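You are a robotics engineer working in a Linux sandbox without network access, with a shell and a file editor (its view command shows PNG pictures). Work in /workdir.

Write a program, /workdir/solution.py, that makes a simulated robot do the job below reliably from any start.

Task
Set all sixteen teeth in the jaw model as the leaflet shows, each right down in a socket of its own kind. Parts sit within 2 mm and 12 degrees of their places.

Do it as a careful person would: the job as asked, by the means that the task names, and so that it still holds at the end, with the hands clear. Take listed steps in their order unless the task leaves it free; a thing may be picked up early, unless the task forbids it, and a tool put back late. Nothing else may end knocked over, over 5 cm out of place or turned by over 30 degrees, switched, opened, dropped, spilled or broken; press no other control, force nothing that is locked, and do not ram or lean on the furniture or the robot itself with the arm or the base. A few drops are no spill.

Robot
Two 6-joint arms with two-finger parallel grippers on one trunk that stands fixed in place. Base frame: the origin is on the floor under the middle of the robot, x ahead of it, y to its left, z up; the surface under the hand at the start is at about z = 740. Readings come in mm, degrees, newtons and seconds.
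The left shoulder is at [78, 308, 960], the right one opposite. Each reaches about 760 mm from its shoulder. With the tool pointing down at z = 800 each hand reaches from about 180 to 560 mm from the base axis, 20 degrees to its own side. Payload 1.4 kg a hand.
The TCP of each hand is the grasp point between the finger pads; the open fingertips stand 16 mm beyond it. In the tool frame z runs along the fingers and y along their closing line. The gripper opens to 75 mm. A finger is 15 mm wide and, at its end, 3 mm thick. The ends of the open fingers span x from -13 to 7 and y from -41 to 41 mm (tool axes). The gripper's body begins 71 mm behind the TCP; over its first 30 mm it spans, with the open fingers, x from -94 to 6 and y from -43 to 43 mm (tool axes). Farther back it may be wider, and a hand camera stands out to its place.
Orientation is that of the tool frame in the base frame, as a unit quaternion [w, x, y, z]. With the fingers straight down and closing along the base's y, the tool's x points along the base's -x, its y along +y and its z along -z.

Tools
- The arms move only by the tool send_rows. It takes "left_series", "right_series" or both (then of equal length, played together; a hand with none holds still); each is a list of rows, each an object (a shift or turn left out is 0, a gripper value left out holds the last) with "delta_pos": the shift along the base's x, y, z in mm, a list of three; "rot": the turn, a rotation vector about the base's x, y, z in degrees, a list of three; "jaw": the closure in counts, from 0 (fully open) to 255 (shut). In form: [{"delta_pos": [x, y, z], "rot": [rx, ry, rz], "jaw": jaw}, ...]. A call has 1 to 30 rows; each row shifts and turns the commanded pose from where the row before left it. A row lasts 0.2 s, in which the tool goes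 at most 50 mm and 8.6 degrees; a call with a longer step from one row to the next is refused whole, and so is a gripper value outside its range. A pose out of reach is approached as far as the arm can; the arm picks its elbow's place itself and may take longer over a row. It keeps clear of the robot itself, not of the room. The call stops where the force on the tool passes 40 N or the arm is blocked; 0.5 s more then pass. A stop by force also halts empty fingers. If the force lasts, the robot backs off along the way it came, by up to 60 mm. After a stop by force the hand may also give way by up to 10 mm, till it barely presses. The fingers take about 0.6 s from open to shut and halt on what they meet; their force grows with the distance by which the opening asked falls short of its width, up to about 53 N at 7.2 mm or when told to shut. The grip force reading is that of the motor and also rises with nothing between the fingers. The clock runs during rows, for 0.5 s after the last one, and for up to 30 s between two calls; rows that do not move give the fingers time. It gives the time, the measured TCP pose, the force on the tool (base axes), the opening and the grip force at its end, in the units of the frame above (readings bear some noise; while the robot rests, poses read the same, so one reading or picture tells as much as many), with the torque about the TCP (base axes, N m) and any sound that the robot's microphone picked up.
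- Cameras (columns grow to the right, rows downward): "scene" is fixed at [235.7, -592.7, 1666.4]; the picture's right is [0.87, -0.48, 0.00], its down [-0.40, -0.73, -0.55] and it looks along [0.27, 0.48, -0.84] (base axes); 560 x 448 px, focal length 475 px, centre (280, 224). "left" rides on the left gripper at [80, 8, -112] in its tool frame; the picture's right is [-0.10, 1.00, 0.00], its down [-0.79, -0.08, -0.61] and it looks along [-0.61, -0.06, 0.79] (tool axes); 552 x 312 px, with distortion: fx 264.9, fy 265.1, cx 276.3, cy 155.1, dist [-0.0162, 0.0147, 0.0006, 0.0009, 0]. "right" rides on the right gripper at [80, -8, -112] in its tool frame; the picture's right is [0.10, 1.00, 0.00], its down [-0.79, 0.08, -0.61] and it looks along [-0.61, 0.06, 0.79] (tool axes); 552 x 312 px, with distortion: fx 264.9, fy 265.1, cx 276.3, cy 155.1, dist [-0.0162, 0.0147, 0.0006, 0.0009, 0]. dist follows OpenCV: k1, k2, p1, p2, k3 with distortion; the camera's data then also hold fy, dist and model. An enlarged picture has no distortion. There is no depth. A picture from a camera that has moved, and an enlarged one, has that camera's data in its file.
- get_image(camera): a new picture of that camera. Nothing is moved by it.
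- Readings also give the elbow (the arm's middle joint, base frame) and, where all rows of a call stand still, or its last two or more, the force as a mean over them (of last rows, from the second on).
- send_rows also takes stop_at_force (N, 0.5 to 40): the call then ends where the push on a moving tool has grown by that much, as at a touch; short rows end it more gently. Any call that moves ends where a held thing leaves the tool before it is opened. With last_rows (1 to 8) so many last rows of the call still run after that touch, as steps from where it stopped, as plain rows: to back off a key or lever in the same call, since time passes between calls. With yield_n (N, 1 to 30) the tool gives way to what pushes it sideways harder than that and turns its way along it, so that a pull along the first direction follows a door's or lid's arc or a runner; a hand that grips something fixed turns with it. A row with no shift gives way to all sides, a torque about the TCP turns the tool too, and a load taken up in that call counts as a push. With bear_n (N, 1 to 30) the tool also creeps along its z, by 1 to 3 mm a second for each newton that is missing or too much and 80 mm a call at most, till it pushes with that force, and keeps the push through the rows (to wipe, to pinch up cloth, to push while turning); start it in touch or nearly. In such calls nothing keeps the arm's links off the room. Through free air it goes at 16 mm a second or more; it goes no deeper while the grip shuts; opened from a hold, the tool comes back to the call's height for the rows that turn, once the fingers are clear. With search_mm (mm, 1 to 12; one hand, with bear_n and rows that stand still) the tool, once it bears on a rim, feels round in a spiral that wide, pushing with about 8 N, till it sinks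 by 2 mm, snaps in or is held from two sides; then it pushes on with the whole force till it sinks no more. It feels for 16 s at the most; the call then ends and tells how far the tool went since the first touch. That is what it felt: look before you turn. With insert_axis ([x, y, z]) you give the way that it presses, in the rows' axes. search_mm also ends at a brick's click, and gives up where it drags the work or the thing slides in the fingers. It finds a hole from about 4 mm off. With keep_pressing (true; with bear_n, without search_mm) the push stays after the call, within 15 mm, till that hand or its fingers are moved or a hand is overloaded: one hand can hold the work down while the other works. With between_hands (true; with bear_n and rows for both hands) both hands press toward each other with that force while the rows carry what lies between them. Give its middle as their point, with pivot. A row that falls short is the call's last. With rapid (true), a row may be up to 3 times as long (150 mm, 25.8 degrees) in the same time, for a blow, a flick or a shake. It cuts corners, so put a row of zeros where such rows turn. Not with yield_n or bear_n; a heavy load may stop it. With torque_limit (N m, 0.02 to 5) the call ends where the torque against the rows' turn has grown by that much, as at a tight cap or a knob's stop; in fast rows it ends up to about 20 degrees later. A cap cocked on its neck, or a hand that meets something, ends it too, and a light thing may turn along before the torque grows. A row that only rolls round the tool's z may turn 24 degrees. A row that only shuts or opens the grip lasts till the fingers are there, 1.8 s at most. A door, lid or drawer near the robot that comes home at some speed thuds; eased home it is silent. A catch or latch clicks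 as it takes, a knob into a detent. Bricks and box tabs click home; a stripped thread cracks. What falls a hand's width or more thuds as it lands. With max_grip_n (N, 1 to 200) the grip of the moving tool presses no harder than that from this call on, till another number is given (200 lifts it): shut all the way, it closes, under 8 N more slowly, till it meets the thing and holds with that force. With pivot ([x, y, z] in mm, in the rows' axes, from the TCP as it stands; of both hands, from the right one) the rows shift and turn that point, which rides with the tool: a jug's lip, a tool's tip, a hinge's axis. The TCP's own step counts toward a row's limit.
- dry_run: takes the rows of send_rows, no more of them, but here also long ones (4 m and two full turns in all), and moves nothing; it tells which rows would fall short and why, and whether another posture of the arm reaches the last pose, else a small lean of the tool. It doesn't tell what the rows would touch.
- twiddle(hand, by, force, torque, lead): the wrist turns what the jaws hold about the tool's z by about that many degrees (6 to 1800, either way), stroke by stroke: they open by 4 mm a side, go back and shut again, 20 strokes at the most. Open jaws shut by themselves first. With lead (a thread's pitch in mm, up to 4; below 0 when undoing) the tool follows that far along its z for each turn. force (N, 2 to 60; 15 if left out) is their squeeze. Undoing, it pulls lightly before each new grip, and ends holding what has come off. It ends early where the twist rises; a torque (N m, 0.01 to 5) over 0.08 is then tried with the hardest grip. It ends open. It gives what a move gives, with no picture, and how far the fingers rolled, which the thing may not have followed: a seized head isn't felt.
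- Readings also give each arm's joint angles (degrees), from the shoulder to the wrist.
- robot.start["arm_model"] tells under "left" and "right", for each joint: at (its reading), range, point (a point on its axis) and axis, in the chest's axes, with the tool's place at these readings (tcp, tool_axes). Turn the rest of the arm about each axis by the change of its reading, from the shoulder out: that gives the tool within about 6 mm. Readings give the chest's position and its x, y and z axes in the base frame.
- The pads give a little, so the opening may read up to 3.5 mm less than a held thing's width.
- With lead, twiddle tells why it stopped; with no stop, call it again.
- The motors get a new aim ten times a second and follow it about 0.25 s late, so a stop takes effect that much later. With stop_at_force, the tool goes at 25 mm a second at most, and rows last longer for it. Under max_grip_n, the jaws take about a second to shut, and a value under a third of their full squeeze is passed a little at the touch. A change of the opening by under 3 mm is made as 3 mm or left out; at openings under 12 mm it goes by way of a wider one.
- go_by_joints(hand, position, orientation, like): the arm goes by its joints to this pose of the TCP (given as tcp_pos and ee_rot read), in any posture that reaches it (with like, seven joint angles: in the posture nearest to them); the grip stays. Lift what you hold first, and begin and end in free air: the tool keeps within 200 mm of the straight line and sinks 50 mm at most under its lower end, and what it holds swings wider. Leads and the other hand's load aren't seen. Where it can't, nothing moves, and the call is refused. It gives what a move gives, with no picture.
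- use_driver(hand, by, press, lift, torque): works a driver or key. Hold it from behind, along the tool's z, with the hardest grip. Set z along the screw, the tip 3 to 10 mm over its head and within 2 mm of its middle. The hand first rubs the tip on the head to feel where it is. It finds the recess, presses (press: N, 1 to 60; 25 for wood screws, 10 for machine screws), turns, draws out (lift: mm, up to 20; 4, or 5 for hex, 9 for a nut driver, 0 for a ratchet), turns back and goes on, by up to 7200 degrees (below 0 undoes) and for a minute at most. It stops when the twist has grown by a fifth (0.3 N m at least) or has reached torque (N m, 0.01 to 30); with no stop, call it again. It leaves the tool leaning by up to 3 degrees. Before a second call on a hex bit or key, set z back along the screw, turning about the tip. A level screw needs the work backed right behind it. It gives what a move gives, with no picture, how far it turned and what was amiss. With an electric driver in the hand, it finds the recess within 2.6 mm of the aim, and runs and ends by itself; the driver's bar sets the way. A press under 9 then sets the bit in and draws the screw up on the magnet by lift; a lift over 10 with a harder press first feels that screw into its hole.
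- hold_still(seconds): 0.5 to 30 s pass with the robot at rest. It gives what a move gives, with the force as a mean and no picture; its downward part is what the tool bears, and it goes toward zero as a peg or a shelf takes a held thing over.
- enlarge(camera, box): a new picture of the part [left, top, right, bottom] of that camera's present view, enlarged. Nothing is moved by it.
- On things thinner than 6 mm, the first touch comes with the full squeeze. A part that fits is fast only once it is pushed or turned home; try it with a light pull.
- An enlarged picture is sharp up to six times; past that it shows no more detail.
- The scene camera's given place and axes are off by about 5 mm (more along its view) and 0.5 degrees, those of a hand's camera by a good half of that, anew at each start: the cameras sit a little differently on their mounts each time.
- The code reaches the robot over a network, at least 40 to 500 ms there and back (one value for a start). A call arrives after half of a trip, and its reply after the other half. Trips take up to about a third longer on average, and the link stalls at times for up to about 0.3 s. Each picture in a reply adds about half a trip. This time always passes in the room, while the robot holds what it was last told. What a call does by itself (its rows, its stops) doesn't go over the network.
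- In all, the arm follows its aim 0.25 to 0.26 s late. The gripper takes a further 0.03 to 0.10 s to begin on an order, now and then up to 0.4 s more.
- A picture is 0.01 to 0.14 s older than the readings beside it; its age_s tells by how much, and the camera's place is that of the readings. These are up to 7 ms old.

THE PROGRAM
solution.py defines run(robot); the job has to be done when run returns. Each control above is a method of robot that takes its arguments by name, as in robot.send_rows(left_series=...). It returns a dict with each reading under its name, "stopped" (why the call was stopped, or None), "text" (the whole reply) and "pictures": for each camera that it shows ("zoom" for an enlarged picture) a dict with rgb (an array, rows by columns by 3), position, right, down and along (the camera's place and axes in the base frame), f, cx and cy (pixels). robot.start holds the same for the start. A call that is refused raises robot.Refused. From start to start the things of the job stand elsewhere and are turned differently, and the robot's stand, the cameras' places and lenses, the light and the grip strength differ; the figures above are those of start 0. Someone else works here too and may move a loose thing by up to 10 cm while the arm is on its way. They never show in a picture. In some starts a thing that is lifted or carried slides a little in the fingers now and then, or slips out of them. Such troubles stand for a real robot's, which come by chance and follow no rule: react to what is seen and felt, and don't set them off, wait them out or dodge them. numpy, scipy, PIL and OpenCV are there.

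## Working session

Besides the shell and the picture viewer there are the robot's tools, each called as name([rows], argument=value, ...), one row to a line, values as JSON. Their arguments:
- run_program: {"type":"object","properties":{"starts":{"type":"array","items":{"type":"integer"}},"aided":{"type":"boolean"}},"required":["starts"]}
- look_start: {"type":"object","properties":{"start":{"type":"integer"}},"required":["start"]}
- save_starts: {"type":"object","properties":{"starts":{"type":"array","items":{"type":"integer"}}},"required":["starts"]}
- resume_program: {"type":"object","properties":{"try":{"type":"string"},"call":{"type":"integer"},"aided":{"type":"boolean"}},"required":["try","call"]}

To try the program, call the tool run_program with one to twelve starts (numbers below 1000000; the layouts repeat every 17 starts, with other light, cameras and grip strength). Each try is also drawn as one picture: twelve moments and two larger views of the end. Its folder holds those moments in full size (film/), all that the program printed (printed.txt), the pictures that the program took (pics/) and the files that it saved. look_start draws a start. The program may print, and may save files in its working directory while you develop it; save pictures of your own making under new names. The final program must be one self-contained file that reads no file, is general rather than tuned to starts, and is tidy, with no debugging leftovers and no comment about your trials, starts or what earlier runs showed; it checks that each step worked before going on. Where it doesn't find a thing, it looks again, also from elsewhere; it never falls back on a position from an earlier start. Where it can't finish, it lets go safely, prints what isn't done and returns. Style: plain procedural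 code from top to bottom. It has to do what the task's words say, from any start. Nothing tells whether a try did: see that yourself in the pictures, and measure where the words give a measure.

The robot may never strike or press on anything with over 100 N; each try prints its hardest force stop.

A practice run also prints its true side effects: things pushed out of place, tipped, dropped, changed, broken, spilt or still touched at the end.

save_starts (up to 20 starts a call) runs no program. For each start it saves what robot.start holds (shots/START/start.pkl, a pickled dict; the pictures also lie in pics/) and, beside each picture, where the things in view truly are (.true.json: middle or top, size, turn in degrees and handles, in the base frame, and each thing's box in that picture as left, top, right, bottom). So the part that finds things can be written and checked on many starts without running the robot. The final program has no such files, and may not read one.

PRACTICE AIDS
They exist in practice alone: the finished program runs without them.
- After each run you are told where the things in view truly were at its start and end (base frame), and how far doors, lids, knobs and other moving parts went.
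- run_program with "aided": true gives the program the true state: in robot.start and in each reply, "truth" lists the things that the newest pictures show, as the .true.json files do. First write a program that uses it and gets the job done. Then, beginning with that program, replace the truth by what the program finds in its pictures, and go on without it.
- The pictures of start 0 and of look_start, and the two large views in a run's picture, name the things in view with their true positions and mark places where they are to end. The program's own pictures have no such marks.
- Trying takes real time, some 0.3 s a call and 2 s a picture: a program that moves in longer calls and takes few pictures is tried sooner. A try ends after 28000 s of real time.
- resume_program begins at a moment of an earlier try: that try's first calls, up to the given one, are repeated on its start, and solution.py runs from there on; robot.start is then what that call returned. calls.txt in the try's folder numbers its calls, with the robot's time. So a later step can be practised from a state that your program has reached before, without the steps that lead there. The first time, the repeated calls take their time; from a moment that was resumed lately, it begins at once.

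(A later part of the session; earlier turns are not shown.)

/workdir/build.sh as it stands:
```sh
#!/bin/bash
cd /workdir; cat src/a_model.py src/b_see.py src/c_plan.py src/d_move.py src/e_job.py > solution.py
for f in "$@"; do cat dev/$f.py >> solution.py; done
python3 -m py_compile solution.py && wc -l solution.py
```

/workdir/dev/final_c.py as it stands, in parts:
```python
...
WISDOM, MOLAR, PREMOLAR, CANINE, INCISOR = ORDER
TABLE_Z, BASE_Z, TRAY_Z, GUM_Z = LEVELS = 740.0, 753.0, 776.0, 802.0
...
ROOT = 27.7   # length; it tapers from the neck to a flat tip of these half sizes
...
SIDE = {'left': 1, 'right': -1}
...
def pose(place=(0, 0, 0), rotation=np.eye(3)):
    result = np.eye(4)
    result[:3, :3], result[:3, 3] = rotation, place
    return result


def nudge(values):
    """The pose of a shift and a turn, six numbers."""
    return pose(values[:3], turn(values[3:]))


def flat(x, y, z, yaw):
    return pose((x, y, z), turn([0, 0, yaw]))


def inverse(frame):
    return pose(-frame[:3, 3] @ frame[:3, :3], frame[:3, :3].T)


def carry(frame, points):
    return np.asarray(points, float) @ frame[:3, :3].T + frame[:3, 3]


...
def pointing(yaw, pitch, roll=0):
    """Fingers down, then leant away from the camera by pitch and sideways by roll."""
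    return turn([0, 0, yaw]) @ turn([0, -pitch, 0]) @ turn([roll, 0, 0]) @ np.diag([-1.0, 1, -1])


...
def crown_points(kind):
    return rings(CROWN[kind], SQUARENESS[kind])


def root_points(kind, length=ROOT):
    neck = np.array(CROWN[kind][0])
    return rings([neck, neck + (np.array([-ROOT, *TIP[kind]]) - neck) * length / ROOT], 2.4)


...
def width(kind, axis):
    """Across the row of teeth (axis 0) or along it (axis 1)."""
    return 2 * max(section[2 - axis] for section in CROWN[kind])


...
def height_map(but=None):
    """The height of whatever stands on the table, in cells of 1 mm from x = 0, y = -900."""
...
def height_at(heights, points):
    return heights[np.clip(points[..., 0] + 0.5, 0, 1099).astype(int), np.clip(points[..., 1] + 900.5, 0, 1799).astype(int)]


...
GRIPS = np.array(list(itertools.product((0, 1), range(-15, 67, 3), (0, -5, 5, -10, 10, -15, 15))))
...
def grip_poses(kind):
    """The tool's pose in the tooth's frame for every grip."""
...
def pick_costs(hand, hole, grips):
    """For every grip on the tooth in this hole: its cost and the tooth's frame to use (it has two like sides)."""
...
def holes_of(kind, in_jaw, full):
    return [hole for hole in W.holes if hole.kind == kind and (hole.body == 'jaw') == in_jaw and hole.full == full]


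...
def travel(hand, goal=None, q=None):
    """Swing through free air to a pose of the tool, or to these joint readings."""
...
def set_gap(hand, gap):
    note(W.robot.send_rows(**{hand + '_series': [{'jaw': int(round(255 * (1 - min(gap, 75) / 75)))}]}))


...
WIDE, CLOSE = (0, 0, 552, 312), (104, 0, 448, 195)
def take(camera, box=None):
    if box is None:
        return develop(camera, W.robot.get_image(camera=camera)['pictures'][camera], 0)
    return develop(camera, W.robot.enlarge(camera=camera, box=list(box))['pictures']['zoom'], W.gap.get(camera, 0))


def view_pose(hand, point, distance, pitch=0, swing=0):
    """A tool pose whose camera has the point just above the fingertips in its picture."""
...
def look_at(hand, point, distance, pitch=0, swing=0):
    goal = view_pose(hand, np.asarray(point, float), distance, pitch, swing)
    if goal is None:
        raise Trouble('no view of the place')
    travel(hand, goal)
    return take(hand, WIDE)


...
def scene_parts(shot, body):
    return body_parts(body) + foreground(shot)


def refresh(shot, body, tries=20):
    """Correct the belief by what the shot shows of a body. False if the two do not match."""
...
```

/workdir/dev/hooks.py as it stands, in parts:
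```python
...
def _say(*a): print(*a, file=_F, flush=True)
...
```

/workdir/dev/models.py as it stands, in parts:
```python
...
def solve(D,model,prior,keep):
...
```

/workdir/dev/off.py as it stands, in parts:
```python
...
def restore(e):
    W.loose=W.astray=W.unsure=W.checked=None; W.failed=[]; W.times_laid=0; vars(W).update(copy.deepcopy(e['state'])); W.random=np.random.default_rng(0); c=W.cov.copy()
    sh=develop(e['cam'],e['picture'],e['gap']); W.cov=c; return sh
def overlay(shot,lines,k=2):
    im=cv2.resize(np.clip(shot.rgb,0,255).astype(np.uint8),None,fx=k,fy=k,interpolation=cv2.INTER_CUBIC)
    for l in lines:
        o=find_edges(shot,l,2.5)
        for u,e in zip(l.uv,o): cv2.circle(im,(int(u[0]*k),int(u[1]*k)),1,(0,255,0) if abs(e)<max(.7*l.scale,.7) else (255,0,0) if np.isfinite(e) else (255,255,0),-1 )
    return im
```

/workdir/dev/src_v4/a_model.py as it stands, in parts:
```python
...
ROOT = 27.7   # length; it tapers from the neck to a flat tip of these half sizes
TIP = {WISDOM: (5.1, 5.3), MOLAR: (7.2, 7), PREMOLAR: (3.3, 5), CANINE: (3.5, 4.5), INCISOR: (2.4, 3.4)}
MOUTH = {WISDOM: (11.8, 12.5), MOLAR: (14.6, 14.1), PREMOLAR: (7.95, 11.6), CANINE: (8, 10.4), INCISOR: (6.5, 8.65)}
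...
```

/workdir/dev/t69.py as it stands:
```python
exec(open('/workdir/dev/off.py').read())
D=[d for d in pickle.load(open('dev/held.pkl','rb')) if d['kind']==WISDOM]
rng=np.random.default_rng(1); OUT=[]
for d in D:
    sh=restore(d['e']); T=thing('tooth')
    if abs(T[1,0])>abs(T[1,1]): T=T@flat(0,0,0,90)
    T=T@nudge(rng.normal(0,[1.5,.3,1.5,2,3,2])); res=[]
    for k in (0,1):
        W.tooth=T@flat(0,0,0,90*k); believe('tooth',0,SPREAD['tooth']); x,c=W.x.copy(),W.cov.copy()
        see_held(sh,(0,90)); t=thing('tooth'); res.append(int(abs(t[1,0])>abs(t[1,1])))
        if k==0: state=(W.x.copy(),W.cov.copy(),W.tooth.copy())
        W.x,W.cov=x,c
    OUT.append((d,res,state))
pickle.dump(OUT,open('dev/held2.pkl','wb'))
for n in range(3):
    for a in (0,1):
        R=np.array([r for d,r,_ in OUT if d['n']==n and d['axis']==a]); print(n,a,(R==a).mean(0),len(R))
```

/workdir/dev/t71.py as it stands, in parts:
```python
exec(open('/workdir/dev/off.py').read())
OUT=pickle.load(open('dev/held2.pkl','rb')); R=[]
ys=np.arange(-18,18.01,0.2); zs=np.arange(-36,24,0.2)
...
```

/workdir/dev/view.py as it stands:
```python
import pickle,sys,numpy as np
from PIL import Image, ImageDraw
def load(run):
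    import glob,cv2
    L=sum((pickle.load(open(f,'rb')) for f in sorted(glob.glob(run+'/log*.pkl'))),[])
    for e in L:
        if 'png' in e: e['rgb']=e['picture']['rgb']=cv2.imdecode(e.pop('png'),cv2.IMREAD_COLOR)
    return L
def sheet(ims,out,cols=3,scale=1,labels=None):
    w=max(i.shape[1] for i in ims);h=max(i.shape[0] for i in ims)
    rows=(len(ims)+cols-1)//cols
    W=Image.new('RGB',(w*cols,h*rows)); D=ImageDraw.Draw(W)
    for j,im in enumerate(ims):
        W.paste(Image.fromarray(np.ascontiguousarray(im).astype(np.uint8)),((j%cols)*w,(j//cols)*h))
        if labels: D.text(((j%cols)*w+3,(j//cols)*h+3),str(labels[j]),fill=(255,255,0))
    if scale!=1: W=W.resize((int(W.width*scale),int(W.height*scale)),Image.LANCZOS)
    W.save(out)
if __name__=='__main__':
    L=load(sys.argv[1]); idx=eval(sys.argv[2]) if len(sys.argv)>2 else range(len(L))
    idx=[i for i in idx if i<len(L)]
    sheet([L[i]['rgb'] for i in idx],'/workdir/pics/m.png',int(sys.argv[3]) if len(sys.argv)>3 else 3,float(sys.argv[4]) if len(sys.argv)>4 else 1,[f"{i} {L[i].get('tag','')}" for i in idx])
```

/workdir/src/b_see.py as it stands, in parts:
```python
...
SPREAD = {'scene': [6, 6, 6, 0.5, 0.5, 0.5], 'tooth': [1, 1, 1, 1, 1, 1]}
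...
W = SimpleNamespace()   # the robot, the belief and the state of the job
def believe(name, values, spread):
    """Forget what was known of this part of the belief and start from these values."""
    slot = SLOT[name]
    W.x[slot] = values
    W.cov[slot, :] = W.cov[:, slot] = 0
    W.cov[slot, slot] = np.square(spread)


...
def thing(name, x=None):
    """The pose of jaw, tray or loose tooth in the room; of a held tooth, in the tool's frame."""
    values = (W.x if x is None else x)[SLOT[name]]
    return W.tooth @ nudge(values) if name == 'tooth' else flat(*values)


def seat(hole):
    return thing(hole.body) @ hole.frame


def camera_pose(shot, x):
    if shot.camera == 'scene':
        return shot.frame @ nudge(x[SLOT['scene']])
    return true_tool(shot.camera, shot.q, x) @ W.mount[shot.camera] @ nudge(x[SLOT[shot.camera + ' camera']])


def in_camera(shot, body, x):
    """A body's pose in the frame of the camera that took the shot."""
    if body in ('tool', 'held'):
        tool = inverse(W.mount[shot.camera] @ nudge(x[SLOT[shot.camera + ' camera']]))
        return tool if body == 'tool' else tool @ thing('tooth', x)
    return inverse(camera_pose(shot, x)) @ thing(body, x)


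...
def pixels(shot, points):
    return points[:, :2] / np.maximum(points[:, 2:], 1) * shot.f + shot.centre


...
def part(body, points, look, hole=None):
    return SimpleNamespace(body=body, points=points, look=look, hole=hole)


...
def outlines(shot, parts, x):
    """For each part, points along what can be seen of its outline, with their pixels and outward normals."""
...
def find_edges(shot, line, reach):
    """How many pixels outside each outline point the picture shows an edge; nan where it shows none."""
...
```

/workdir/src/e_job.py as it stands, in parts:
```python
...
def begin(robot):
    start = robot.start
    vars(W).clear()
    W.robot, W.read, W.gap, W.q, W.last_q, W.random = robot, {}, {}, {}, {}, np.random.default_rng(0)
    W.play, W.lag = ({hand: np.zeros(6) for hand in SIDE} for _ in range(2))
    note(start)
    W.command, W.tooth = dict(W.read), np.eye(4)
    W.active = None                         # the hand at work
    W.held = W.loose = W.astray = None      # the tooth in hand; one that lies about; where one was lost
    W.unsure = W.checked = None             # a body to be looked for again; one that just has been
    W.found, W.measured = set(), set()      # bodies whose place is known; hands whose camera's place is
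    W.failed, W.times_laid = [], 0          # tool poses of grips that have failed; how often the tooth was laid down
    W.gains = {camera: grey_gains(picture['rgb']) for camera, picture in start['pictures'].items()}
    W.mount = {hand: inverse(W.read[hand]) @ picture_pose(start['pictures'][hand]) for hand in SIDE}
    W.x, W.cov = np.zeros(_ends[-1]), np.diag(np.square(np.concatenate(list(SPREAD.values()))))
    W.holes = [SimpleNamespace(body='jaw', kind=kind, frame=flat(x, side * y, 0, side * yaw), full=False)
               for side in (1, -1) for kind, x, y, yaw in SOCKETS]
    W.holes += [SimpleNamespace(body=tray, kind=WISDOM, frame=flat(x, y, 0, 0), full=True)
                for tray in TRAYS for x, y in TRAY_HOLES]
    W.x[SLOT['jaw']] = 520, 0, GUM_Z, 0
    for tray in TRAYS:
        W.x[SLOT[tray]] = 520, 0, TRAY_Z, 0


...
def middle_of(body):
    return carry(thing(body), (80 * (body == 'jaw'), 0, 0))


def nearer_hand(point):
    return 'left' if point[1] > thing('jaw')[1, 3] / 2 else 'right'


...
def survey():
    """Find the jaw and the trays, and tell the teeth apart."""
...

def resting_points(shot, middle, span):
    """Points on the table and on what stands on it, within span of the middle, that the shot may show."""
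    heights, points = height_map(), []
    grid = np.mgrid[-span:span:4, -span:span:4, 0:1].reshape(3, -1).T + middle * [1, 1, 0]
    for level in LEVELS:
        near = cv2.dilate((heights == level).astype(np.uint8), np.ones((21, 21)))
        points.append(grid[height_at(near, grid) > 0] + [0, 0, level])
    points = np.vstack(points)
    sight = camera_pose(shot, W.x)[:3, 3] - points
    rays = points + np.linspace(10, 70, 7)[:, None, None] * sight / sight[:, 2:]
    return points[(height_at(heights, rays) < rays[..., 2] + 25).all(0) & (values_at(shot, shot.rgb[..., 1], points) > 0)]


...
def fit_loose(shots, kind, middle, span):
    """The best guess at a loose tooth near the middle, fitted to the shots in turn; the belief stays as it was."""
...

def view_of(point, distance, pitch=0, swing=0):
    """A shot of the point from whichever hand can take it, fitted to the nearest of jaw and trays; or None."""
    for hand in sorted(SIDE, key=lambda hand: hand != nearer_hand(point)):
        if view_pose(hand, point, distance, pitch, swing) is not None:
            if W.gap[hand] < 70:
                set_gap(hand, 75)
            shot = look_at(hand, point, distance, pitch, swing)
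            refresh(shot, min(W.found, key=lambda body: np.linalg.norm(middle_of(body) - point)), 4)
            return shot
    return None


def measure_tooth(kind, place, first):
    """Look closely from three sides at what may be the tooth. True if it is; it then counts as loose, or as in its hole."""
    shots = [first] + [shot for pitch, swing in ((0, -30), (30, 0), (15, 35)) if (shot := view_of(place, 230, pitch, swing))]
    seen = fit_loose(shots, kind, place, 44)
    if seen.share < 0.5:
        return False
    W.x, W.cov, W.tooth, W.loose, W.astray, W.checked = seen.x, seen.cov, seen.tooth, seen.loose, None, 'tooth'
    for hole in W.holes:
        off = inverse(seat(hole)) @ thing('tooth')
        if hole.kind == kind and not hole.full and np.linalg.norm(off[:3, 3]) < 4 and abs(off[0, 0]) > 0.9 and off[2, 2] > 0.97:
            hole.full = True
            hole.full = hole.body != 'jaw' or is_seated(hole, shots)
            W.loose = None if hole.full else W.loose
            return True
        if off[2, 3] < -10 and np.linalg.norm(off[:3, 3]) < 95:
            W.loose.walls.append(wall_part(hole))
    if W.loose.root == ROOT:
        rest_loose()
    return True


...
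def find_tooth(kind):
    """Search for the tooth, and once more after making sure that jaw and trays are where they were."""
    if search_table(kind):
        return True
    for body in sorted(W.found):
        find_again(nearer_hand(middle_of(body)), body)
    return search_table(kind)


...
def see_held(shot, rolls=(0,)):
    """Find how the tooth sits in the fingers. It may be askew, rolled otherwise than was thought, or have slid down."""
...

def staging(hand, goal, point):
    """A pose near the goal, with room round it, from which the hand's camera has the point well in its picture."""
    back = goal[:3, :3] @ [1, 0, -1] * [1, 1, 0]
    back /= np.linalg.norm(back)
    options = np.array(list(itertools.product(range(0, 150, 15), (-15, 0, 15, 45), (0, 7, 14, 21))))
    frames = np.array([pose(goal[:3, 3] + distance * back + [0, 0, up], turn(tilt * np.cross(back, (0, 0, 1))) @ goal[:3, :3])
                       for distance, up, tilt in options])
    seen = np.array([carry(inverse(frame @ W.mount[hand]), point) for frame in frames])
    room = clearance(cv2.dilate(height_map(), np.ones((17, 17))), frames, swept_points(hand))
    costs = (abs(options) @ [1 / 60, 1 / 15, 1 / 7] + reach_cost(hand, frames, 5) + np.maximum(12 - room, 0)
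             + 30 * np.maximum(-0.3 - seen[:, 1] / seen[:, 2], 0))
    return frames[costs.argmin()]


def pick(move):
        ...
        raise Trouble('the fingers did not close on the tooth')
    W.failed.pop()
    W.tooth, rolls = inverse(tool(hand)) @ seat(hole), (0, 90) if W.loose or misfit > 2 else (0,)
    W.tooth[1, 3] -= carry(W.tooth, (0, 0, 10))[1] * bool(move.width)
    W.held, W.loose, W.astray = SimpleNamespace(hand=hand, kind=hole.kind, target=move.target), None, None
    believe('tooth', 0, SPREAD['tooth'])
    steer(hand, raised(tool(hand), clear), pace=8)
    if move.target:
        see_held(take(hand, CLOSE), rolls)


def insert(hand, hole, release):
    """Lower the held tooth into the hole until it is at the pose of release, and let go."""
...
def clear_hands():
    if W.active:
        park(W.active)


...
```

View /workdir/pics/m.png

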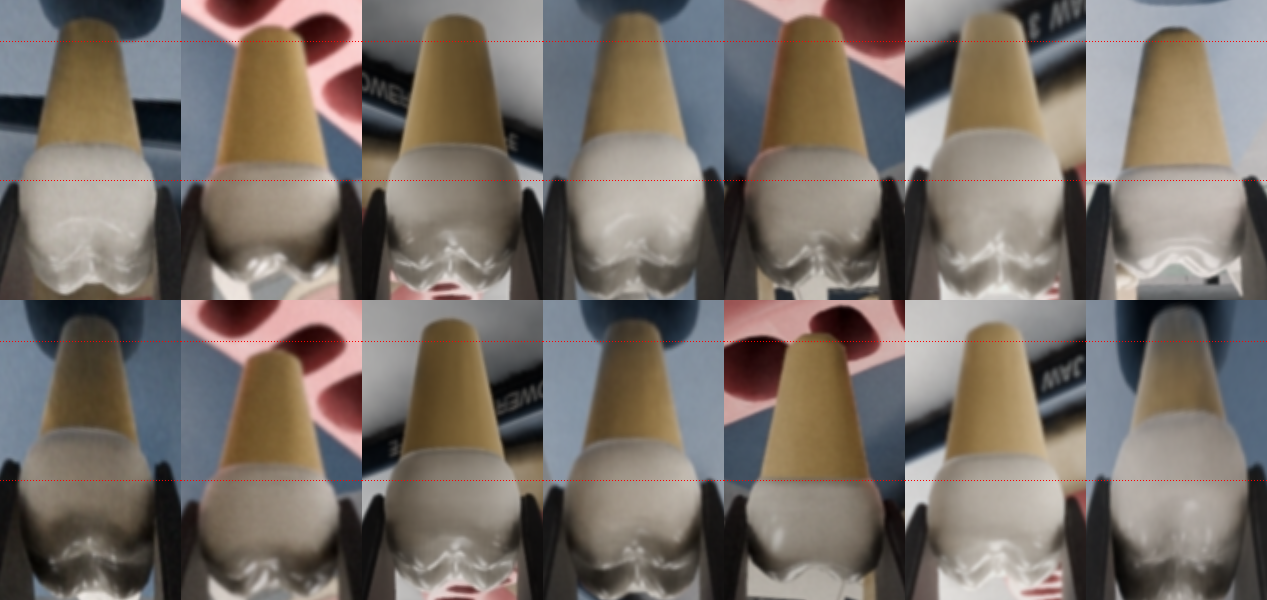

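```bash
cd /workdir; cat > dev/t72.py <<'E'
exec(open('/workdir/dev/off.py').read())
OUT=pickle.load(open('dev/held2.pkl','rb'))
def feats(shot,look):
    T=thing('tooth'); roll=flat(0,0,0,90*(abs(T[1,0])>abs(T[1,1])))
    line,=outlines(shot,[part('held',carry(roll,root_points(WISDOM)),look)],W.x)
    off=find_edges(shot,line,3)/line.scale
    along=np.subtract(*pixels(shot,carry(in_camera(shot,'held',W.x),[(0,0,-ROOT),(0,0,0)]))); c=line.normal@along/np.linalg.norm(along); s=line.normal@(along[::-1]*[1,-1])/np.linalg.norm(along)
    low=line.points[:,2]<-14
    f=in_camera(shot,'held',W.x); ray=carry(f,(0,0,-ROOT)); ang=np.degrees(np.arccos(abs(ray@f[:3,2])/np.linalg.norm(ray)))
    return [np.nanmedian(off[w]) for w in (low&(s>0.9),low&(s<-0.9),c>0.8)]+[ang]
A=np.array([d['axis'] for d,_,_ in OUT]); N=np.array([d['n'] for d,_,_ in OUT])
for look in ('root','any'):
    F=[]
    for d,r,st in OUT:
        sh=restore(d['e']); W.x,W.cov,W.tooth=st; F.append(feats(sh,look))
    F=np.array(F)
    for k in (0,0.2,0.3,0.4):
        v=F[:,:2].mean(1)-k*F[:,2]
        print(look,k,[np.nanpercentile(v[A==a],[0,3,10,50,90,97,100]) for a in (0,1)],np.isnan(v).sum())
    v=F[:,:2].mean(1)-0.25*F[:,2]
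    for a in (0,1):
        ok=(A==a)&np.isfinite(v); print(np.polyfit(F[ok,3],v[ok],1)*[10,1],np.percentile(F[ok,3],[0,50,100]))
    t=(np.nanmedian(v[A==0])+np.nanmedian(v[A==1]))/2; print('thr',t,[(OUT[i][0]['run'][-4:],OUT[i][0]['i'],int(N[i]),int(A[i]),F[i]) for i in np.nonzero((v<t)!=(A==1))[0]])
E
python3 dev/t72.py 2>&1 | grep -v Warn | sed 's/array//g'
```

```text
  return [np.nanmedian(off[w]) for w in (low&(s>0.9),low&(s<-0.9),c>0.8)]+[ang]
root 0 [([-0.6 , -0.17,  0.  ,  0.52,  0.82,  0.97,  1.09]), ([-0.97, -0.21, -0.15,  0.08,  0.3 ,  0.44,  1.43])] 1
root 0.2 [([-0.66, -0.2 ,  0.  ,  0.48,  0.77,  0.88,  1.04]), ([-1.09, -0.16, -0.09,  0.12,  0.3 ,  0.42,  1.43])] 1
root 0.3 [([-0.69, -0.21,  0.02,  0.46,  0.74,  0.85,  1.02]), ([-1.15, -0.13, -0.08,  0.14,  0.31,  0.42,  1.43])] 1
root 0.4 [([-0.72, -0.23,  0.04,  0.44,  0.71,  0.83,  1.  ]), ([-1.21, -0.15, -0.07,  0.15,  0.33,  0.44,  1.43])] 1
[-0.07  0.8 ] [33.98 49.43 83.11]
[-0.06  0.47] [35.52 50.49 79.96]
thr 0.30937499999999984 [('3402', 28, 0, 0, ([ 0.  ,  0.  ,  0.  , 48.78])), ('3402', 42, 0, 0, ([ 0.  ,  0.38,  0.08, 58.68])), ('3402', 56, 0, 0, ([ 0.15,  0.38,  0.08, 58.79])), ('3402', 70, 0, 0, ([ 0.  ,  0.15,  0.15, 63.61])), ('3402', 78, 1, 1, ([ 0.3 ,  0.6 ,  0.15, 41.57])), ('3402', 86, 2, 0, ([-0.6 , -0.6 ,  0.3 , 42.93])), ('3402', 98, 0, 0, ([ 0.15,  0.3 ,  0.15, 43.69])), ('6809', 28, 0, 0, ([ 0.  ,  0.3 ,  0.  , 41.52])), ('6809', 42, 0, 0, ([ 0.  ,  0.3 ,  0.  , 51.24])), ('6809', 56, 0, 0, ([ 0.15,  0.15,  0.  , 47.82])), ('6809', 63, 0, 1, ([  nan, -0.15,  2.25, 67.48])), ('8501', 22, 1, 1, ([ 0.3 ,  0.45, -0.15, 38.57])), ('8501', 36, 1, 1, ([ 0.6 ,  0.3 , -0.15, 45.06])), ('8501', 50, 1, 1, ([ 0.45,  0.3 , -0.15, 44.68])), ('8501', 56, 0, 0, ([-0.15, -0.9 , -0.68, 81.13])), ('8507',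 29, 0, 0, ([ 0.  ,  0.  ,  0.  , 46.11])), ('8507', 43, 0, 0, ([ 0.  , -0.07, -0.3 , 51.74])), ('8507', 57, 0, 0, ([ 0.68,  0.  ,  0.45, 40.33])), ('8511', 43, 0, 0, ([ 0.  , -0.15,  0.  , 43.01])), ('8511', 57, 0, 0, ([ 0.15,  0.08, -0.07, 52.32])), ('8511', 66, 2, 1, ([ 0.15,  0.45, -0.3 , 47.42])), ('8511', 73, 2, 0, ([-0.23, -0.15,  0.15, 53.33])), ('8511', 99, 0, 0, ([-0.15,  0.  , -0.3 , 66.9 ])), ('8501', 36, 2, 1, ([ 2.4 ,  0.45,  0.  , 72.55])), ('8511', 50, 1, 0, ([-0.  , -0.15, -0.3 , 76.79]))]
any 0 [([-0.64,  0.22,  0.3 ,  0.54,  0.78,  0.83,  0.9 ]), ([-0.67, -0.21, -0.11,  0.08,  0.29,  0.44,  0.53])] 0
any 0.2 [([-0.64,  0.01,  0.26,  0.49,  0.68,  0.73,  0.81]), ([-0.61, -0.22, -0.12,  0.06,  0.22,  0.41,  0.65])] 0
any 0.3 [([-0.64, -0.1 ,  0.25,  0.45,  0.66,  0.7 ,  0.77]), ([-0.58, -0.22, -0.15,  0.05,  0.22,  0.4 ,  0.71])] 0
any 0.4 [([-0.64, -0.21,  0.23,  0.41,  0.61,  0.67,  0.72]), ([-0.55, -0.25, -0.19,  0.06,  0.23,  0.39,  0.77])] 0
[-0.05  0.71] [33.98 49.43 83.11]
[-0.1   0.58] [35.52 50.52 79.96]
thr 0.26250000000000007 [('3402', 28, 0, 0, ([ 0.3 ,  0.15,  0.  , 48.78])), ('3402', 78, 1, 1, ([ 0.3 ,  0.52,  0.45, 41.57])), ('3402', 86, 2, 0, ([-0.6 , -0.67,  0.  , 42.93])), ('6809', 50, 1, 1, ([ 0.3 ,  0.23,  0.  , 35.52])), ('8501', 22, 1, 1, ([ 0.3 ,  0.45,  0.  , 38.57])), ('8501', 51, 2, 1, ([ 0.3 ,  0.75,  0.3 , 46.73])), ('8501', 56, 0, 0, ([ 0.  ,  0.75,  0.75, 81.13])), ('8507', 43, 0, 0, ([ 0.45,  0.  , -0.15, 51.74])), ('8511', 43, 0, 0, ([ 0.45,  0.  ,  0.15, 43.01])), ('8511', 57, 0, 0, ([ 0.45,  0.15,  0.23, 52.32])), ('8511', 66, 2, 1, ([ 0.45,  0.45,  0.15, 47.42])), ('8511', 73, 2, 0, ([-0.53, -0.15,  0.15, 53.33])), ('8511', 94, 2, 1, ([ 0.75,  0.3 , -0.6 , 38.01])), ('8511', 50, 1, 0, ([ 0.3 ,  0.15,  1.2 , 76.79]))]
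```

```bash
cd /workdir; cat > dev/t73.py <<'E'
exec(open('/workdir/dev/off.py').read())
import warnings; warnings.simplefilter('ignore')
OUT=pickle.load(open('dev/held2.pkl','rb'))
def feats(shot,look,reach):
    T=thing('tooth'); roll=flat(0,0,0,90*(abs(T[1,0])>abs(T[1,1])))
    f=in_camera(shot,'held',W.x); along=np.subtract(*pixels(shot,carry(f,[(0,0,-ROOT),(0,0,0)]))); along/=np.linalg.norm(along)
    out=[]
    for pts in (root_points(WISDOM),crown_points(WISDOM)):
        line,=outlines(shot,[part('held',carry(roll,pts),look)],W.x)
        off=find_edges(shot,line,reach)/line.scale; c=line.normal@along; s=line.normal@(along[::-1]*[1,-1]); low=line.points[:,2]<-12
        both=lambda w:(np.nanmedian(off[w&(s>0)])+np.nanmedian(off[w&(s<0)]))/2
        out+=[both(low&(c<0.4)),both((c>0.4)&(c<0.9)),np.nanmedian(off[c>0.85])] if not out else [both((c>0.15)&(c<0.65))]
    ray=carry(f,(0,0,-ROOT)); ang=np.degrees(np.arccos(abs(ray@f[:3,2])/np.linalg.norm(ray)))
    return out+[(ang-50)/50]
A=np.array([d['axis'] for d,_,_ in OUT]); N=np.array([d['n'] for d,_,_ in OUT])
for look,reach in (('any',2),('rgb',2),('rgb',3),('lin',2),('red',2)):
    F=[]
    for d,r,st in OUT:
        sh=restore(d['e']); W.x,W.cov,W.tooth=st; sh.looks['rgb']=sh.rgb; sh.looks['lin']=sh.rgb**2/200; sh.looks['red']=2*(sh.rgb[...,0]-sh.rgb[...,2]); F.append(feats(sh,look,reach))
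    F=np.array(F); F=np.where(np.isnan(F),np.nanmedian(F,0),F)
    for cols in ([0],[0,4],[0,2,4],[0,3,4],[0,1,2,3,4]):
        X=np.column_stack([F[:,cols],np.ones(len(F))]); w=np.zeros(X.shape[1])
        for _ in range(50):
            p=1/(1+np.exp(-X@w)); w-=np.linalg.solve((X.T*(p*(1-p)))@X+0.02*np.eye(len(w)),X.T@(p-A)+0.02*w)
        print(look,reach,cols,'errors by view',[int(((X@w>0)!=A)[N==n].sum()) for n in range(3)],w/w[0])
E
python3 dev/t73.py
```

```text
any 2 [0] errors by view [6, 4, 5] [ 1.   -0.25]
any 2 [0, 4] errors by view [5, 3, 4] [ 1.    0.19 -0.26]
any 2 [0, 2, 4] errors by view [6, 2, 4] [ 1.    0.07  0.17 -0.27]
any 2 [0, 3, 4] errors by view [3, 4, 3] [ 1.    1.47 -0.49 -0.26]
any 2 [0, 1, 2, 3, 4] errors by view [4, 3, 4] [ 1.    0.29  0.09  1.7  -0.47 -0.34]
rgb 2 [0] errors by view [1, 6, 9] [ 1.   -0.25]
rgb 2 [0, 4] errors by view [1, 5, 7] [ 1.    0.27 -0.25]
rgb 2 [0, 2, 4] errors by view [2, 4, 6] [ 1.    0.07  0.25 -0.27]
rgb 2 [0, 3, 4] errors by view [1, 8, 3] [ 1.    0.96 -0.16 -0.27]
rgb 2 [0, 1, 2, 3, 4] errors by view [0, 4, 4] [ 1.    0.31  0.05  1.15 -0.08 -0.36]
rgb 3 [0] errors by view [2, 7, 9] [ 1.   -0.27]
rgb 3 [0, 4] errors by view [2, 4, 7] [ 1.    0.31 -0.28]
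rgb 3 [0, 2, 4] errors by view [3, 4, 7] [ 1.    0.09  0.28 -0.3 ]
rgb 3 [0, 3, 4] errors by view [2, 6, 6] [ 1.    0.45  0.13 -0.3 ]
rgb 3 [0, 1, 2, 3, 4] errors by view [3, 4, 7] [ 1.    0.22  0.04  0.5   0.23 -0.38]
lin 2 [0] errors by view [3, 3, 5] [ 1.   -0.27]
lin 2 [0, 4] errors by view [2, 3, 4] [ 1.    0.18 -0.28]
lin 2 [0, 2, 4] errors by view [2, 3, 4] [ 1.   -0.02  0.19 -0.27]
lin 2 [0, 3, 4] errors by view [1, 4, 4] [ 1.    1.21 -0.37 -0.19]
lin 2 [0, 1, 2, 3, 4] errors by view [1, 2, 4] [ 1.    0.28 -0.07  1.29 -0.28 -0.24]
red 2 [0] errors by view [5, 9, 5] [ 1.   -0.21]
red 2 [0, 4] errors by view [5, 7, 3] [ 1.    0.26 -0.21]
red 2 [0, 2, 4] errors by view [5, 8, 4] [ 1.    0.11  0.27 -0.22]
red 2 [0, 3, 4] errors by view [2, 3, 2] [ 1.    1.04 -0.12 -0.18]
red 2 [0, 1, 2, 3, 4] errors by view [2, 2, 4] [ 1.    0.13  0.39  1.53 -0.12 -0.22]
```

```bash
cd /workdir; sed -i 's/TIP = {WISDOM: (5.1, 5.3)/TIP = {WISDOM: (5.5, 6)/' src/a_model.py; python3 dev/t69.py; cat > dev/t74.py <<'E'
exec(open('/workdir/dev/off.py').read())
import warnings; warnings.simplefilter('ignore')
OUT=pickle.load(open('dev/held2.pkl','rb'))
def excess(shot, roll, look):
    line,=outlines(shot,[part('held',carry(flat(0,0,0,roll),root_points(WISDOM)),look)],W.x)
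    off=find_edges(shot,line,2)/line.scale; low=abs(line.points[:,2]+19)<8
    return np.mean([np.nanmedian(off[low&(line.normal[:,0]*s>0)]) for s in (1,-1)])
A=np.array([d['axis'] for d,_,_ in OUT]); N=np.array([d['n'] for d,_,_ in OUT]); G=np.array([d['run'][-4:]+d['e']['cam'][0] for d,_,_ in OUT])
V={}
for look in ('any','rgb','lin'):
    v=[]
    for d,r,st in OUT:
        sh=restore(d['e']); W.x,W.cov,W.tooth=st; sh.looks['rgb']=sh.rgb; sh.looks['lin']=sh.rgb**2/200
        v.append((excess(sh,0,look)+excess(sh,90,look))/2)
    V[look]=v=np.array(v); print(look,[int(((v<0)!=A)[N==n].sum()) for n in range(3)],'of 49; triples',int(((np.median(v.reshape(-1,3),1)<0)!=A[::3]).sum()),[np.nanpercentile(v[A==a],[3,10,50,90,97]) for a in (0,1)])
    for g in sorted(set(G)): print('   ',g,[(round(np.nanmedian(v[(G==g)&(A==a)]),2),round(np.nanstd(v[(G==g)&(A==a)]),2)) for a in (0,1)],end='')
    print()
E
python3 dev/t74.py | sed 's/array//g; s/np.float64//g; s/[()]//g'
```

```text
0 0 [0.96 0.71] 24
0 1 [0.56 1.  ] 25
1 0 [1.   0.96] 24
1 1 [0.36 0.72] 25
2 0 [1.   0.96] 24
2 1 [0.4 0.8] 25
any [2, 7, 7] of 49; triples 1 [[-0.03,  0.09,  0.33,  0.54,  0.64], [-0.32, -0.23, -0.08,  0.06,  0.15]]
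    3402l [0.3, 0.13, -0.09, 0.09]    3402r [0.32, 0.17, -0.16, 0.2]    6809l [0.42, 0.17, -0.06, 0.09]    6809r [0.35, 0.05, -0.18, 0.09]    8501l [0.25, 0.21, -0.02, 0.1]    8501r [nan, nan, -0.07, 0.07]    8507l [0.41, 0.19, -0.07, 0.11]    8507r [0.39, 0.02, -0.13, 0.04]    8511l [0.27, 0.17, -0.09, 0.08]    8511r [0.27, 0.18, -0.1, 0.11]
rgb [1, 12, 13] of 49; triples 6 [[-0.02,  0.07,  0.35,  0.55,  0.68], [-0.45, -0.41, -0.1 ,  0.08,  0.18]]
    3402l [0.34, 0.09, -0.16, 0.18]    3402r [0.29, 0.22, -0.34, 0.25]    6809l [0.4, 0.13, -0.07, 0.13]    6809r [0.42, 0.1, -0.16, 0.08]    8501l [0.38, 0.19, 0.05, 0.16]    8501r [nan, nan, -0.05, 0.13]    8507l [0.37, 0.17, -0.13, 0.13]    8507r [0.34, 0.1, -0.23, 0.1]    8511l [0.32, 0.17, -0.07, 0.17]    8511r [0.22, 0.27, -0.3, 0.24]
lin [1, 5, 10] of 49; triples 3 [[0.06, 0.16, 0.38, 0.56, 0.62], [-0.33, -0.25, -0.1 ,  0.04,  0.18]]
    3402l [0.4, 0.12, -0.12, 0.11]    3402r [0.35, 0.12, -0.11, 0.23]    6809l [0.47, 0.11, -0.06, 0.1]    6809r [0.4, 0.07, -0.2, 0.05]    8501l [0.37, 0.18, 0.0, 0.08]    8501r [nan, nan, -0.07, 0.17]    8507l [0.44, 0.1, -0.11, 0.09]    8507r [0.37, 0.1, -0.2, 0.07]    8511l [0.31, 0.13, -0.15, 0.11]    8511r [0.18, 0.2, -0.2, 0.18]
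```

```bash
cd /workdir; sed -i 's/TIP = {WISDOM: (5.5, 6)/TIP = {WISDOM: (5.6, 6.3)/' src/a_model.py; python3 dev/t69.py | tr '\n' ';'; echo; sed -i "s/for look in ('any','rgb','lin')/for look in ('any',)/" dev/t74.py; python3 dev/t74.py | sed 's/array//g; s/np.float64//g; s/[()]//g'; echo; grep -v "steer\|   pic " runs/035_start8515/trace.txt | awk '/^WILL DROP/{b=""} {b=b"\n"$0} END{print b}' | cut -c1-260 | head -8;  grep -v "steer\|   pic " runs/035_start8511/trace.txt | awk '/^WILL DROP/{b=""} {b=b"\n"$0} END{print b}' | grep "MEASURE\|PICK" | cut -c1-230
```

```text
0 0 [0.96 0.54] 24;0 1 [0.8 1. ] 25;1 0 [1.   0.88] 24;1 1 [0.4  0.84] 25;2 0 [1.   0.92] 24;2 1 [0.6  0.88] 25;
any [3, 5, 8] of 49; triples 1 [[-0.08,  0.  ,  0.21,  0.47,  0.53], [-0.43, -0.3 , -0.15,  0.02,  0.21]]
    3402l [0.2, 0.13, -0.1, 0.15]    3402r [0.21, 0.16, -0.2, 0.2]    6809l [0.31, 0.17, -0.15, 0.09]    6809r [0.2, 0.06, -0.25, 0.34]    8501l [0.15, 0.2, -0.1, 0.07]    8501r [nan, nan, -0.18, 0.52]    8507l [0.27, 0.16, -0.17, 0.1]    8507r [0.25, 0.04, -0.21, 0.02]    8511l [0.26, 0.16, -0.15, 0.13]    8511r [0.16, 0.19, -0.16, 0.19]


WILL DROP after 24
PICK call 349 t 553.7 left tray 2#31:pre -> jaw#3:pre grip rot [176.07  -0.   -37.42] open 35 cost 0.7 seat [550.38 189.4  775.88] axis [0. 0. 1.] -> [545.87  46.4  801.48]
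  PLACE cost [1.25] at [0. 0. 4.] rot [  0.  -0. 180.] gap 24.0
   STOP stopped in row 1: the held thing left the tool time: 574.3 left_tcp_pos: [532.8, 55.6, 872.8] left_ee_rot: [0.182, -0.189, 0.963, 0.065] left_wrist_force: [1.5, 0.0, 0.2] left_mean force: [-1.13, 0.61, -0.02] left_ft_torque: [0.01, -0.02, 0.0] left_fin
  TROUBLE in insert: the tooth slipped from the fingers (call 363)
  BACK_OFF [0.0s call 365] 
   loose pics [108] share 0.60 [580.09 -59.13 762.49] root 27.7 [1.2s]
PICK call 263 t 488.6 left tray 2#25:mol -> jaw#14:mol grip rot [  0. 144.   0.] open 41 cost 0.8 seat [ 429.97 -156.8   775.78] axis [0. 0. 1.] -> [618.98  64.77 801.38]
  MEASURE_TOOTH [5.1s call 290] True at [727.84 169.21 749.25] -> [717.08 170.   755.18] axis [-0.38  0.89  0.26] loose True
```

View /workdir/runs/035_start8515/film.png

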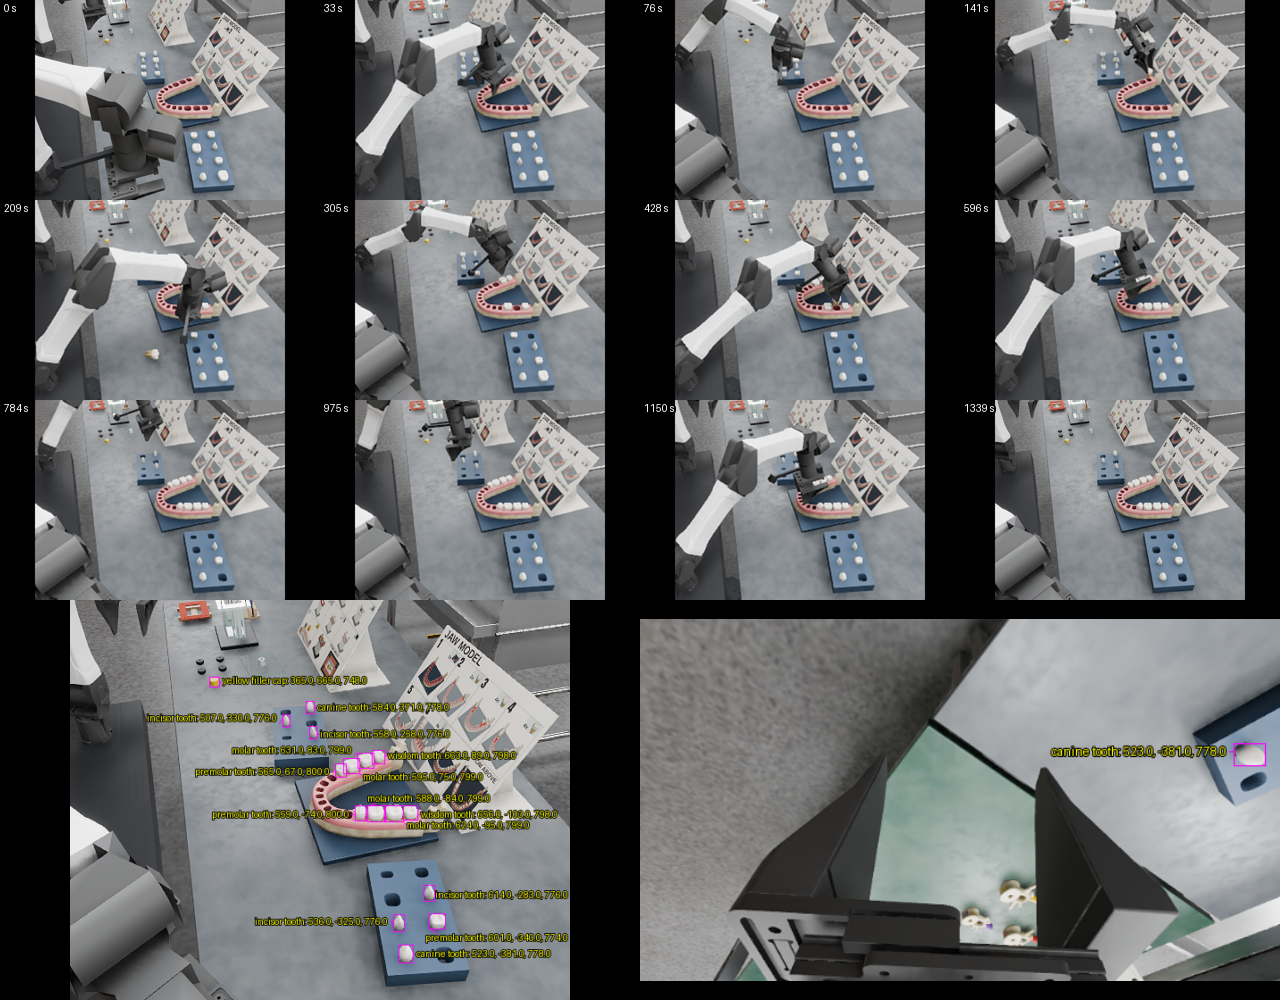

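```bash
cd /workdir; grep -v "steer\|   pic " runs/035_start8515/trace.txt | awk '/^WILL DROP/{b=""} {b=b"\n"$0} END{print b}' | grep "loose pics \[[0-9]*," | cut -c1-120; cat > dev/t75.py <<'E'
exec(open('/workdir/dev/off.py').read())
L=load('runs/035_start8515'); idx=[108,109,110,111]
shots=[restore(L[i]) for i in idx]; refresh(shots[-1],'jaw',4)
_fit=fit; LOG=[]
def fit(shot,*a,**k):
    r=_fit(shot,*a,**k); LOG.append((round(float(r.share),2),r.count,thing('tooth',r.x))); return r
seen=fit_loose(shots,PREMOLAR,np.array([580,-59,762.]),44); print(seen.share,seen.place)
H=sorted([LOG[k:k+4] for k in range(0,len(LOG),4)],key=lambda h:-sum(l[0] for l in h))
for h in H[:3]: print([l[:2] for l in h],h[3][2][:3,3],h[3][2][:3,2])
W.x,W.cov,W.tooth,W.loose=seen.x,seen.cov,seen.tooth,seen.loose
ims=[]
for s in shots:
    Ls=outlines(s,scene_parts(s,'tooth'),W.x); im=overlay(s,Ls,3); c=(pixels(s,carry(inverse(camera_pose(s,W.x)),[(580,-59,762)]))[0]*3).astype(int)
    im=np.pad(im,((160,160),(160,160),(0,0))); ims.append(im[c[1]:c[1]+320,c[0]:c[0]+320])
sheet(ims,'/workdir/pics/m.png',4,1)
E
python3 dev/t75.py
```

```text
   loose pics [108, 109, 110, 111] share 0.42 [579.97 -52.9  765.56] root 27.7 [1.9s]
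   loose pics [118, 119, 120, 121] share 0.42 [533.02 -87.81 768.26] root 27.7 [1.7s]
   loose pics [123, 124, 125, 126] share 0.39 [488.43  11.79 767.19] root 27.7 [4.1s]
   loose pics [132, 133, 134, 135] share 0.39 [488.18  10.62 767.92] root 27.7 [4.7s]
   loose pics [152, 153, 154, 155] share 0.46 [580.27 -53.2  764.68] root 27.7 [2.2s]
   loose pics [156, 157, 158, 159] share 0.44 [579.67 -52.83 762.58] root 27.7 [1.8s]
   loose pics [167, 168, 169, 170] share 0.38 [485.95  10.61 768.51] root 27.7 [4.6s]
   loose pics [173, 174, 175, 176] share 0.44 [487.97   8.88 767.54] root 27.7 [4.5s]
   loose pics [178, 179, 180, 181] share 0.37 [520.38  50.06 768.16] root 27.7 [4.0s]
   loose pics [182, 183, 184, 185] share 0.39 [486.22   8.55 767.67] root 27.7 [4.5s]
0.4327436178182447 [580.14 -53.02 765.09]
[(0.81, 37), (0.37, 67), (0.08, 71), (0.14, 29)] [580.14 -53.02 765.09] [-0.72  0.64  0.26]
[(0.52, 21), (0.26, 69), (0.3, 88), (0.31, 90)] [542.33 -94.75 767.75] [-0.81  0.54  0.2 ]
[(0.62, 42), (0.48, 71), (0.15, 73), (0.14, 28)] [577.97 -55.02 768.21] [-0.52  0.86  0.01]
```

View /workdir/pics/m.png

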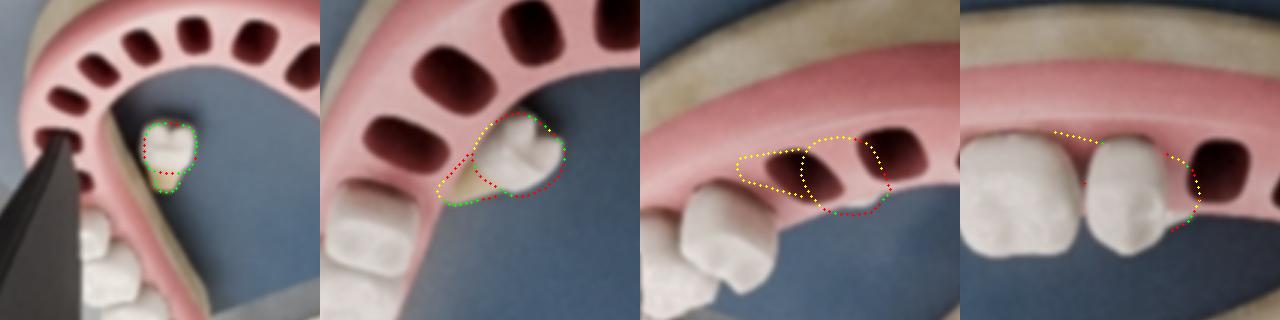

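```bash
cd /workdir; cat > /tmp/e.py <<'E'
s=open('/workdir/src/e_job.py').read()
def rep(old,new):
    global s
    assert s.count(old)==1,old; s=s.replace(old,new)
rep('''def resting_points(shot, middle, span):''','''def hiding(camera, points):
    """By how much things stand higher than the line of sight from this camera pose to each point."""
    sight = camera[:3, 3] - points
    rays = points + np.linspace(10, 70, 7)[:, None, None] * sight / sight[:, 2:]
    return (height_at(height_map(), rays) - rays[..., 2]).max(0)


def resting_points(shot, middle, span):''')
rep('''    sight = camera_pose(shot, W.x)[:3, 3] - points
    rays = points + np.linspace(10, 70, 7)[:, None, None] * sight / sight[:, 2:]
    return points[(height_at(heights, rays) < rays[..., 2] + 25).all(0) & (values_at''','''    return points[(hiding(camera_pose(shot, W.x), points) < 25) & (values_at''')
a=s.index('def view_of('); b=s.index('def measure_tooth')
s=s[:a]+'''def view_of(point, distance, pitch=0, swing=0):
    """A shot of the point from the hand that sees it best, fitted to the nearest of jaw and trays; or None."""
    options = [(point[2] < TRAY_Z and hiding(goal @ W.mount[hand], point[None])[0] > 0, hand != nearer_hand(point), hand)
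               for hand in SIDE if (goal := view_pose(hand, point, distance, pitch, swing)) is not None]
    if not options:
        return None
    hand = min(options)[-1]
    if W.gap[hand] < 70:
        set_gap(hand, 75)
    shot = look_at(hand, point, distance, pitch, swing)
    refresh(shot, min(W.found, key=lambda body: np.linalg.norm(middle_of(body) - point)), 4)
    return shot


'''+s[b:]
rep('''def staging(hand, goal, point):''','''def root_misfit(shot, roll):
    """By how much the lower part of the held root is wider or narrower than it would be if rolled by this angle."""
    sides = []
    for line in outlines(shot, [part('held', carry(flat(0, 0, 0, roll), root_points(W.held.kind)), 'any')], W.x):
        offsets = find_edges(shot, line, 2) / line.scale
        low = (abs(line.points[:, 2] + 19) < 8) & np.isfinite(offsets)
        sides += [np.median(offsets[own]) for side in (1, -1) if (own := low & (side * line.normal[:, 0] > 0)).any()]
    return abs(np.mean(sides)) if len(sides) == 2 else 0


def check_roll(hand):
    """A wisdom tooth's crown is square; only its root, seen in several lights, tells which way round it is held."""
    votes = []
    for yaw, pitch in ((-25, 0), (-60, 20), (-25, 50), (10, 35), (10, 10)):
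        travel(hand, pose((340, SIDE[hand] * 150, 880), pointing(SIDE[hand] * yaw, pitch)))
        shot = take(hand, CLOSE)
        see_held(shot)
        votes.append(root_misfit(shot, 0) - root_misfit(shot, 90))
    if np.mean(votes) > 0:
        W.tooth = thing('tooth') @ flat(0, 0, 0, 90)
        believe('tooth', 0, SPREAD['tooth'])


def staging(hand, goal, point):''')
rep('''        see_held(take(hand, CLOSE), rolls)
''','''        see_held(take(hand, CLOSE), rolls)
        if hole.kind == WISDOM and W.tumbled:
            check_roll(hand)
''')
rep('''    W.unsure = W.checked = None  ''','''    W.tumbled = False                       # whether a tooth has had to be searched for
    W.unsure = W.checked = None  ''')
rep('''    """Search for the tooth, and once more after making sure that jaw and trays are where they were."""
''','''    """Search for the tooth, and once more after making sure that jaw and trays are where they were."""
    W.tumbled = True
''')
open('/workdir/src/e_job.py','w').write(s)
E
python3 /tmp/e.py; cat > dev/e15.py <<'E'

def experiment(robot):
    """Take wisdom teeth both ways round with a belief that may be rolled, and check the roll."""
    global root_misfit
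    begin(robot); survey(); rng = np.random.default_rng(int(abs(robot.start['left_tcp_pos'][0] * 1000))); res = []; V = []
    inner = root_misfit
    def root_misfit(shot, roll):
        V.append(inner(shot, roll)); return V[-1]
    for hole in holes_of(WISDOM, False, True):
        hand = nearer_hand(seat(hole)[:3, 3]); grips = grip_poses(WISDOM)
        for axis in (1, 0) * 2:
            cost, flips = pick_costs(hand, hole, grips)
            ok = np.nonzero((cost < 3) & (GRIPS[:, 0] == axis) & (GRIPS[:, 2] == 0) & (GRIPS[:, 1] >= 21))[0]
            if not len(ok): continue
            k = rng.choice(ok); w = width(WISDOM, axis)
            try:
                pick(SimpleNamespace(hand=hand, source=hole, target=hole, grip=flips[k] @ grips[k], opening=w + 10, width=w, cost=cost[k]))
                true = thing('tooth'); wrong = int(rng.integers(2))
                W.tooth = true @ flat(0, 0, 0, 90 * wrong) @ nudge(rng.normal(0, [1, .3, 1, 1, 2, 1])); believe('tooth', 0, SPREAD['tooth']); V.clear()
                check_roll(hand); right = abs(thing('tooth')[:3, 0] @ true[:3, 0]) > 0.7; res.append(int(right))
                _say('LABEL', hand, axis, wrong, right, GRIPS[k][1], -np.subtract(V[::2], V[1::2]) * (1 - 2 * wrong), len(_LOG) - 1)
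                W.tooth = true; believe('tooth', 0, SPREAD['tooth'])
                insert(hand, hole, pose((0, 0, 4)))
            except Trouble as t:
                print(t, res); return
    print(res); clear_hands()
E
./build.sh hooks e15
```

```text
1641 solution.py
```

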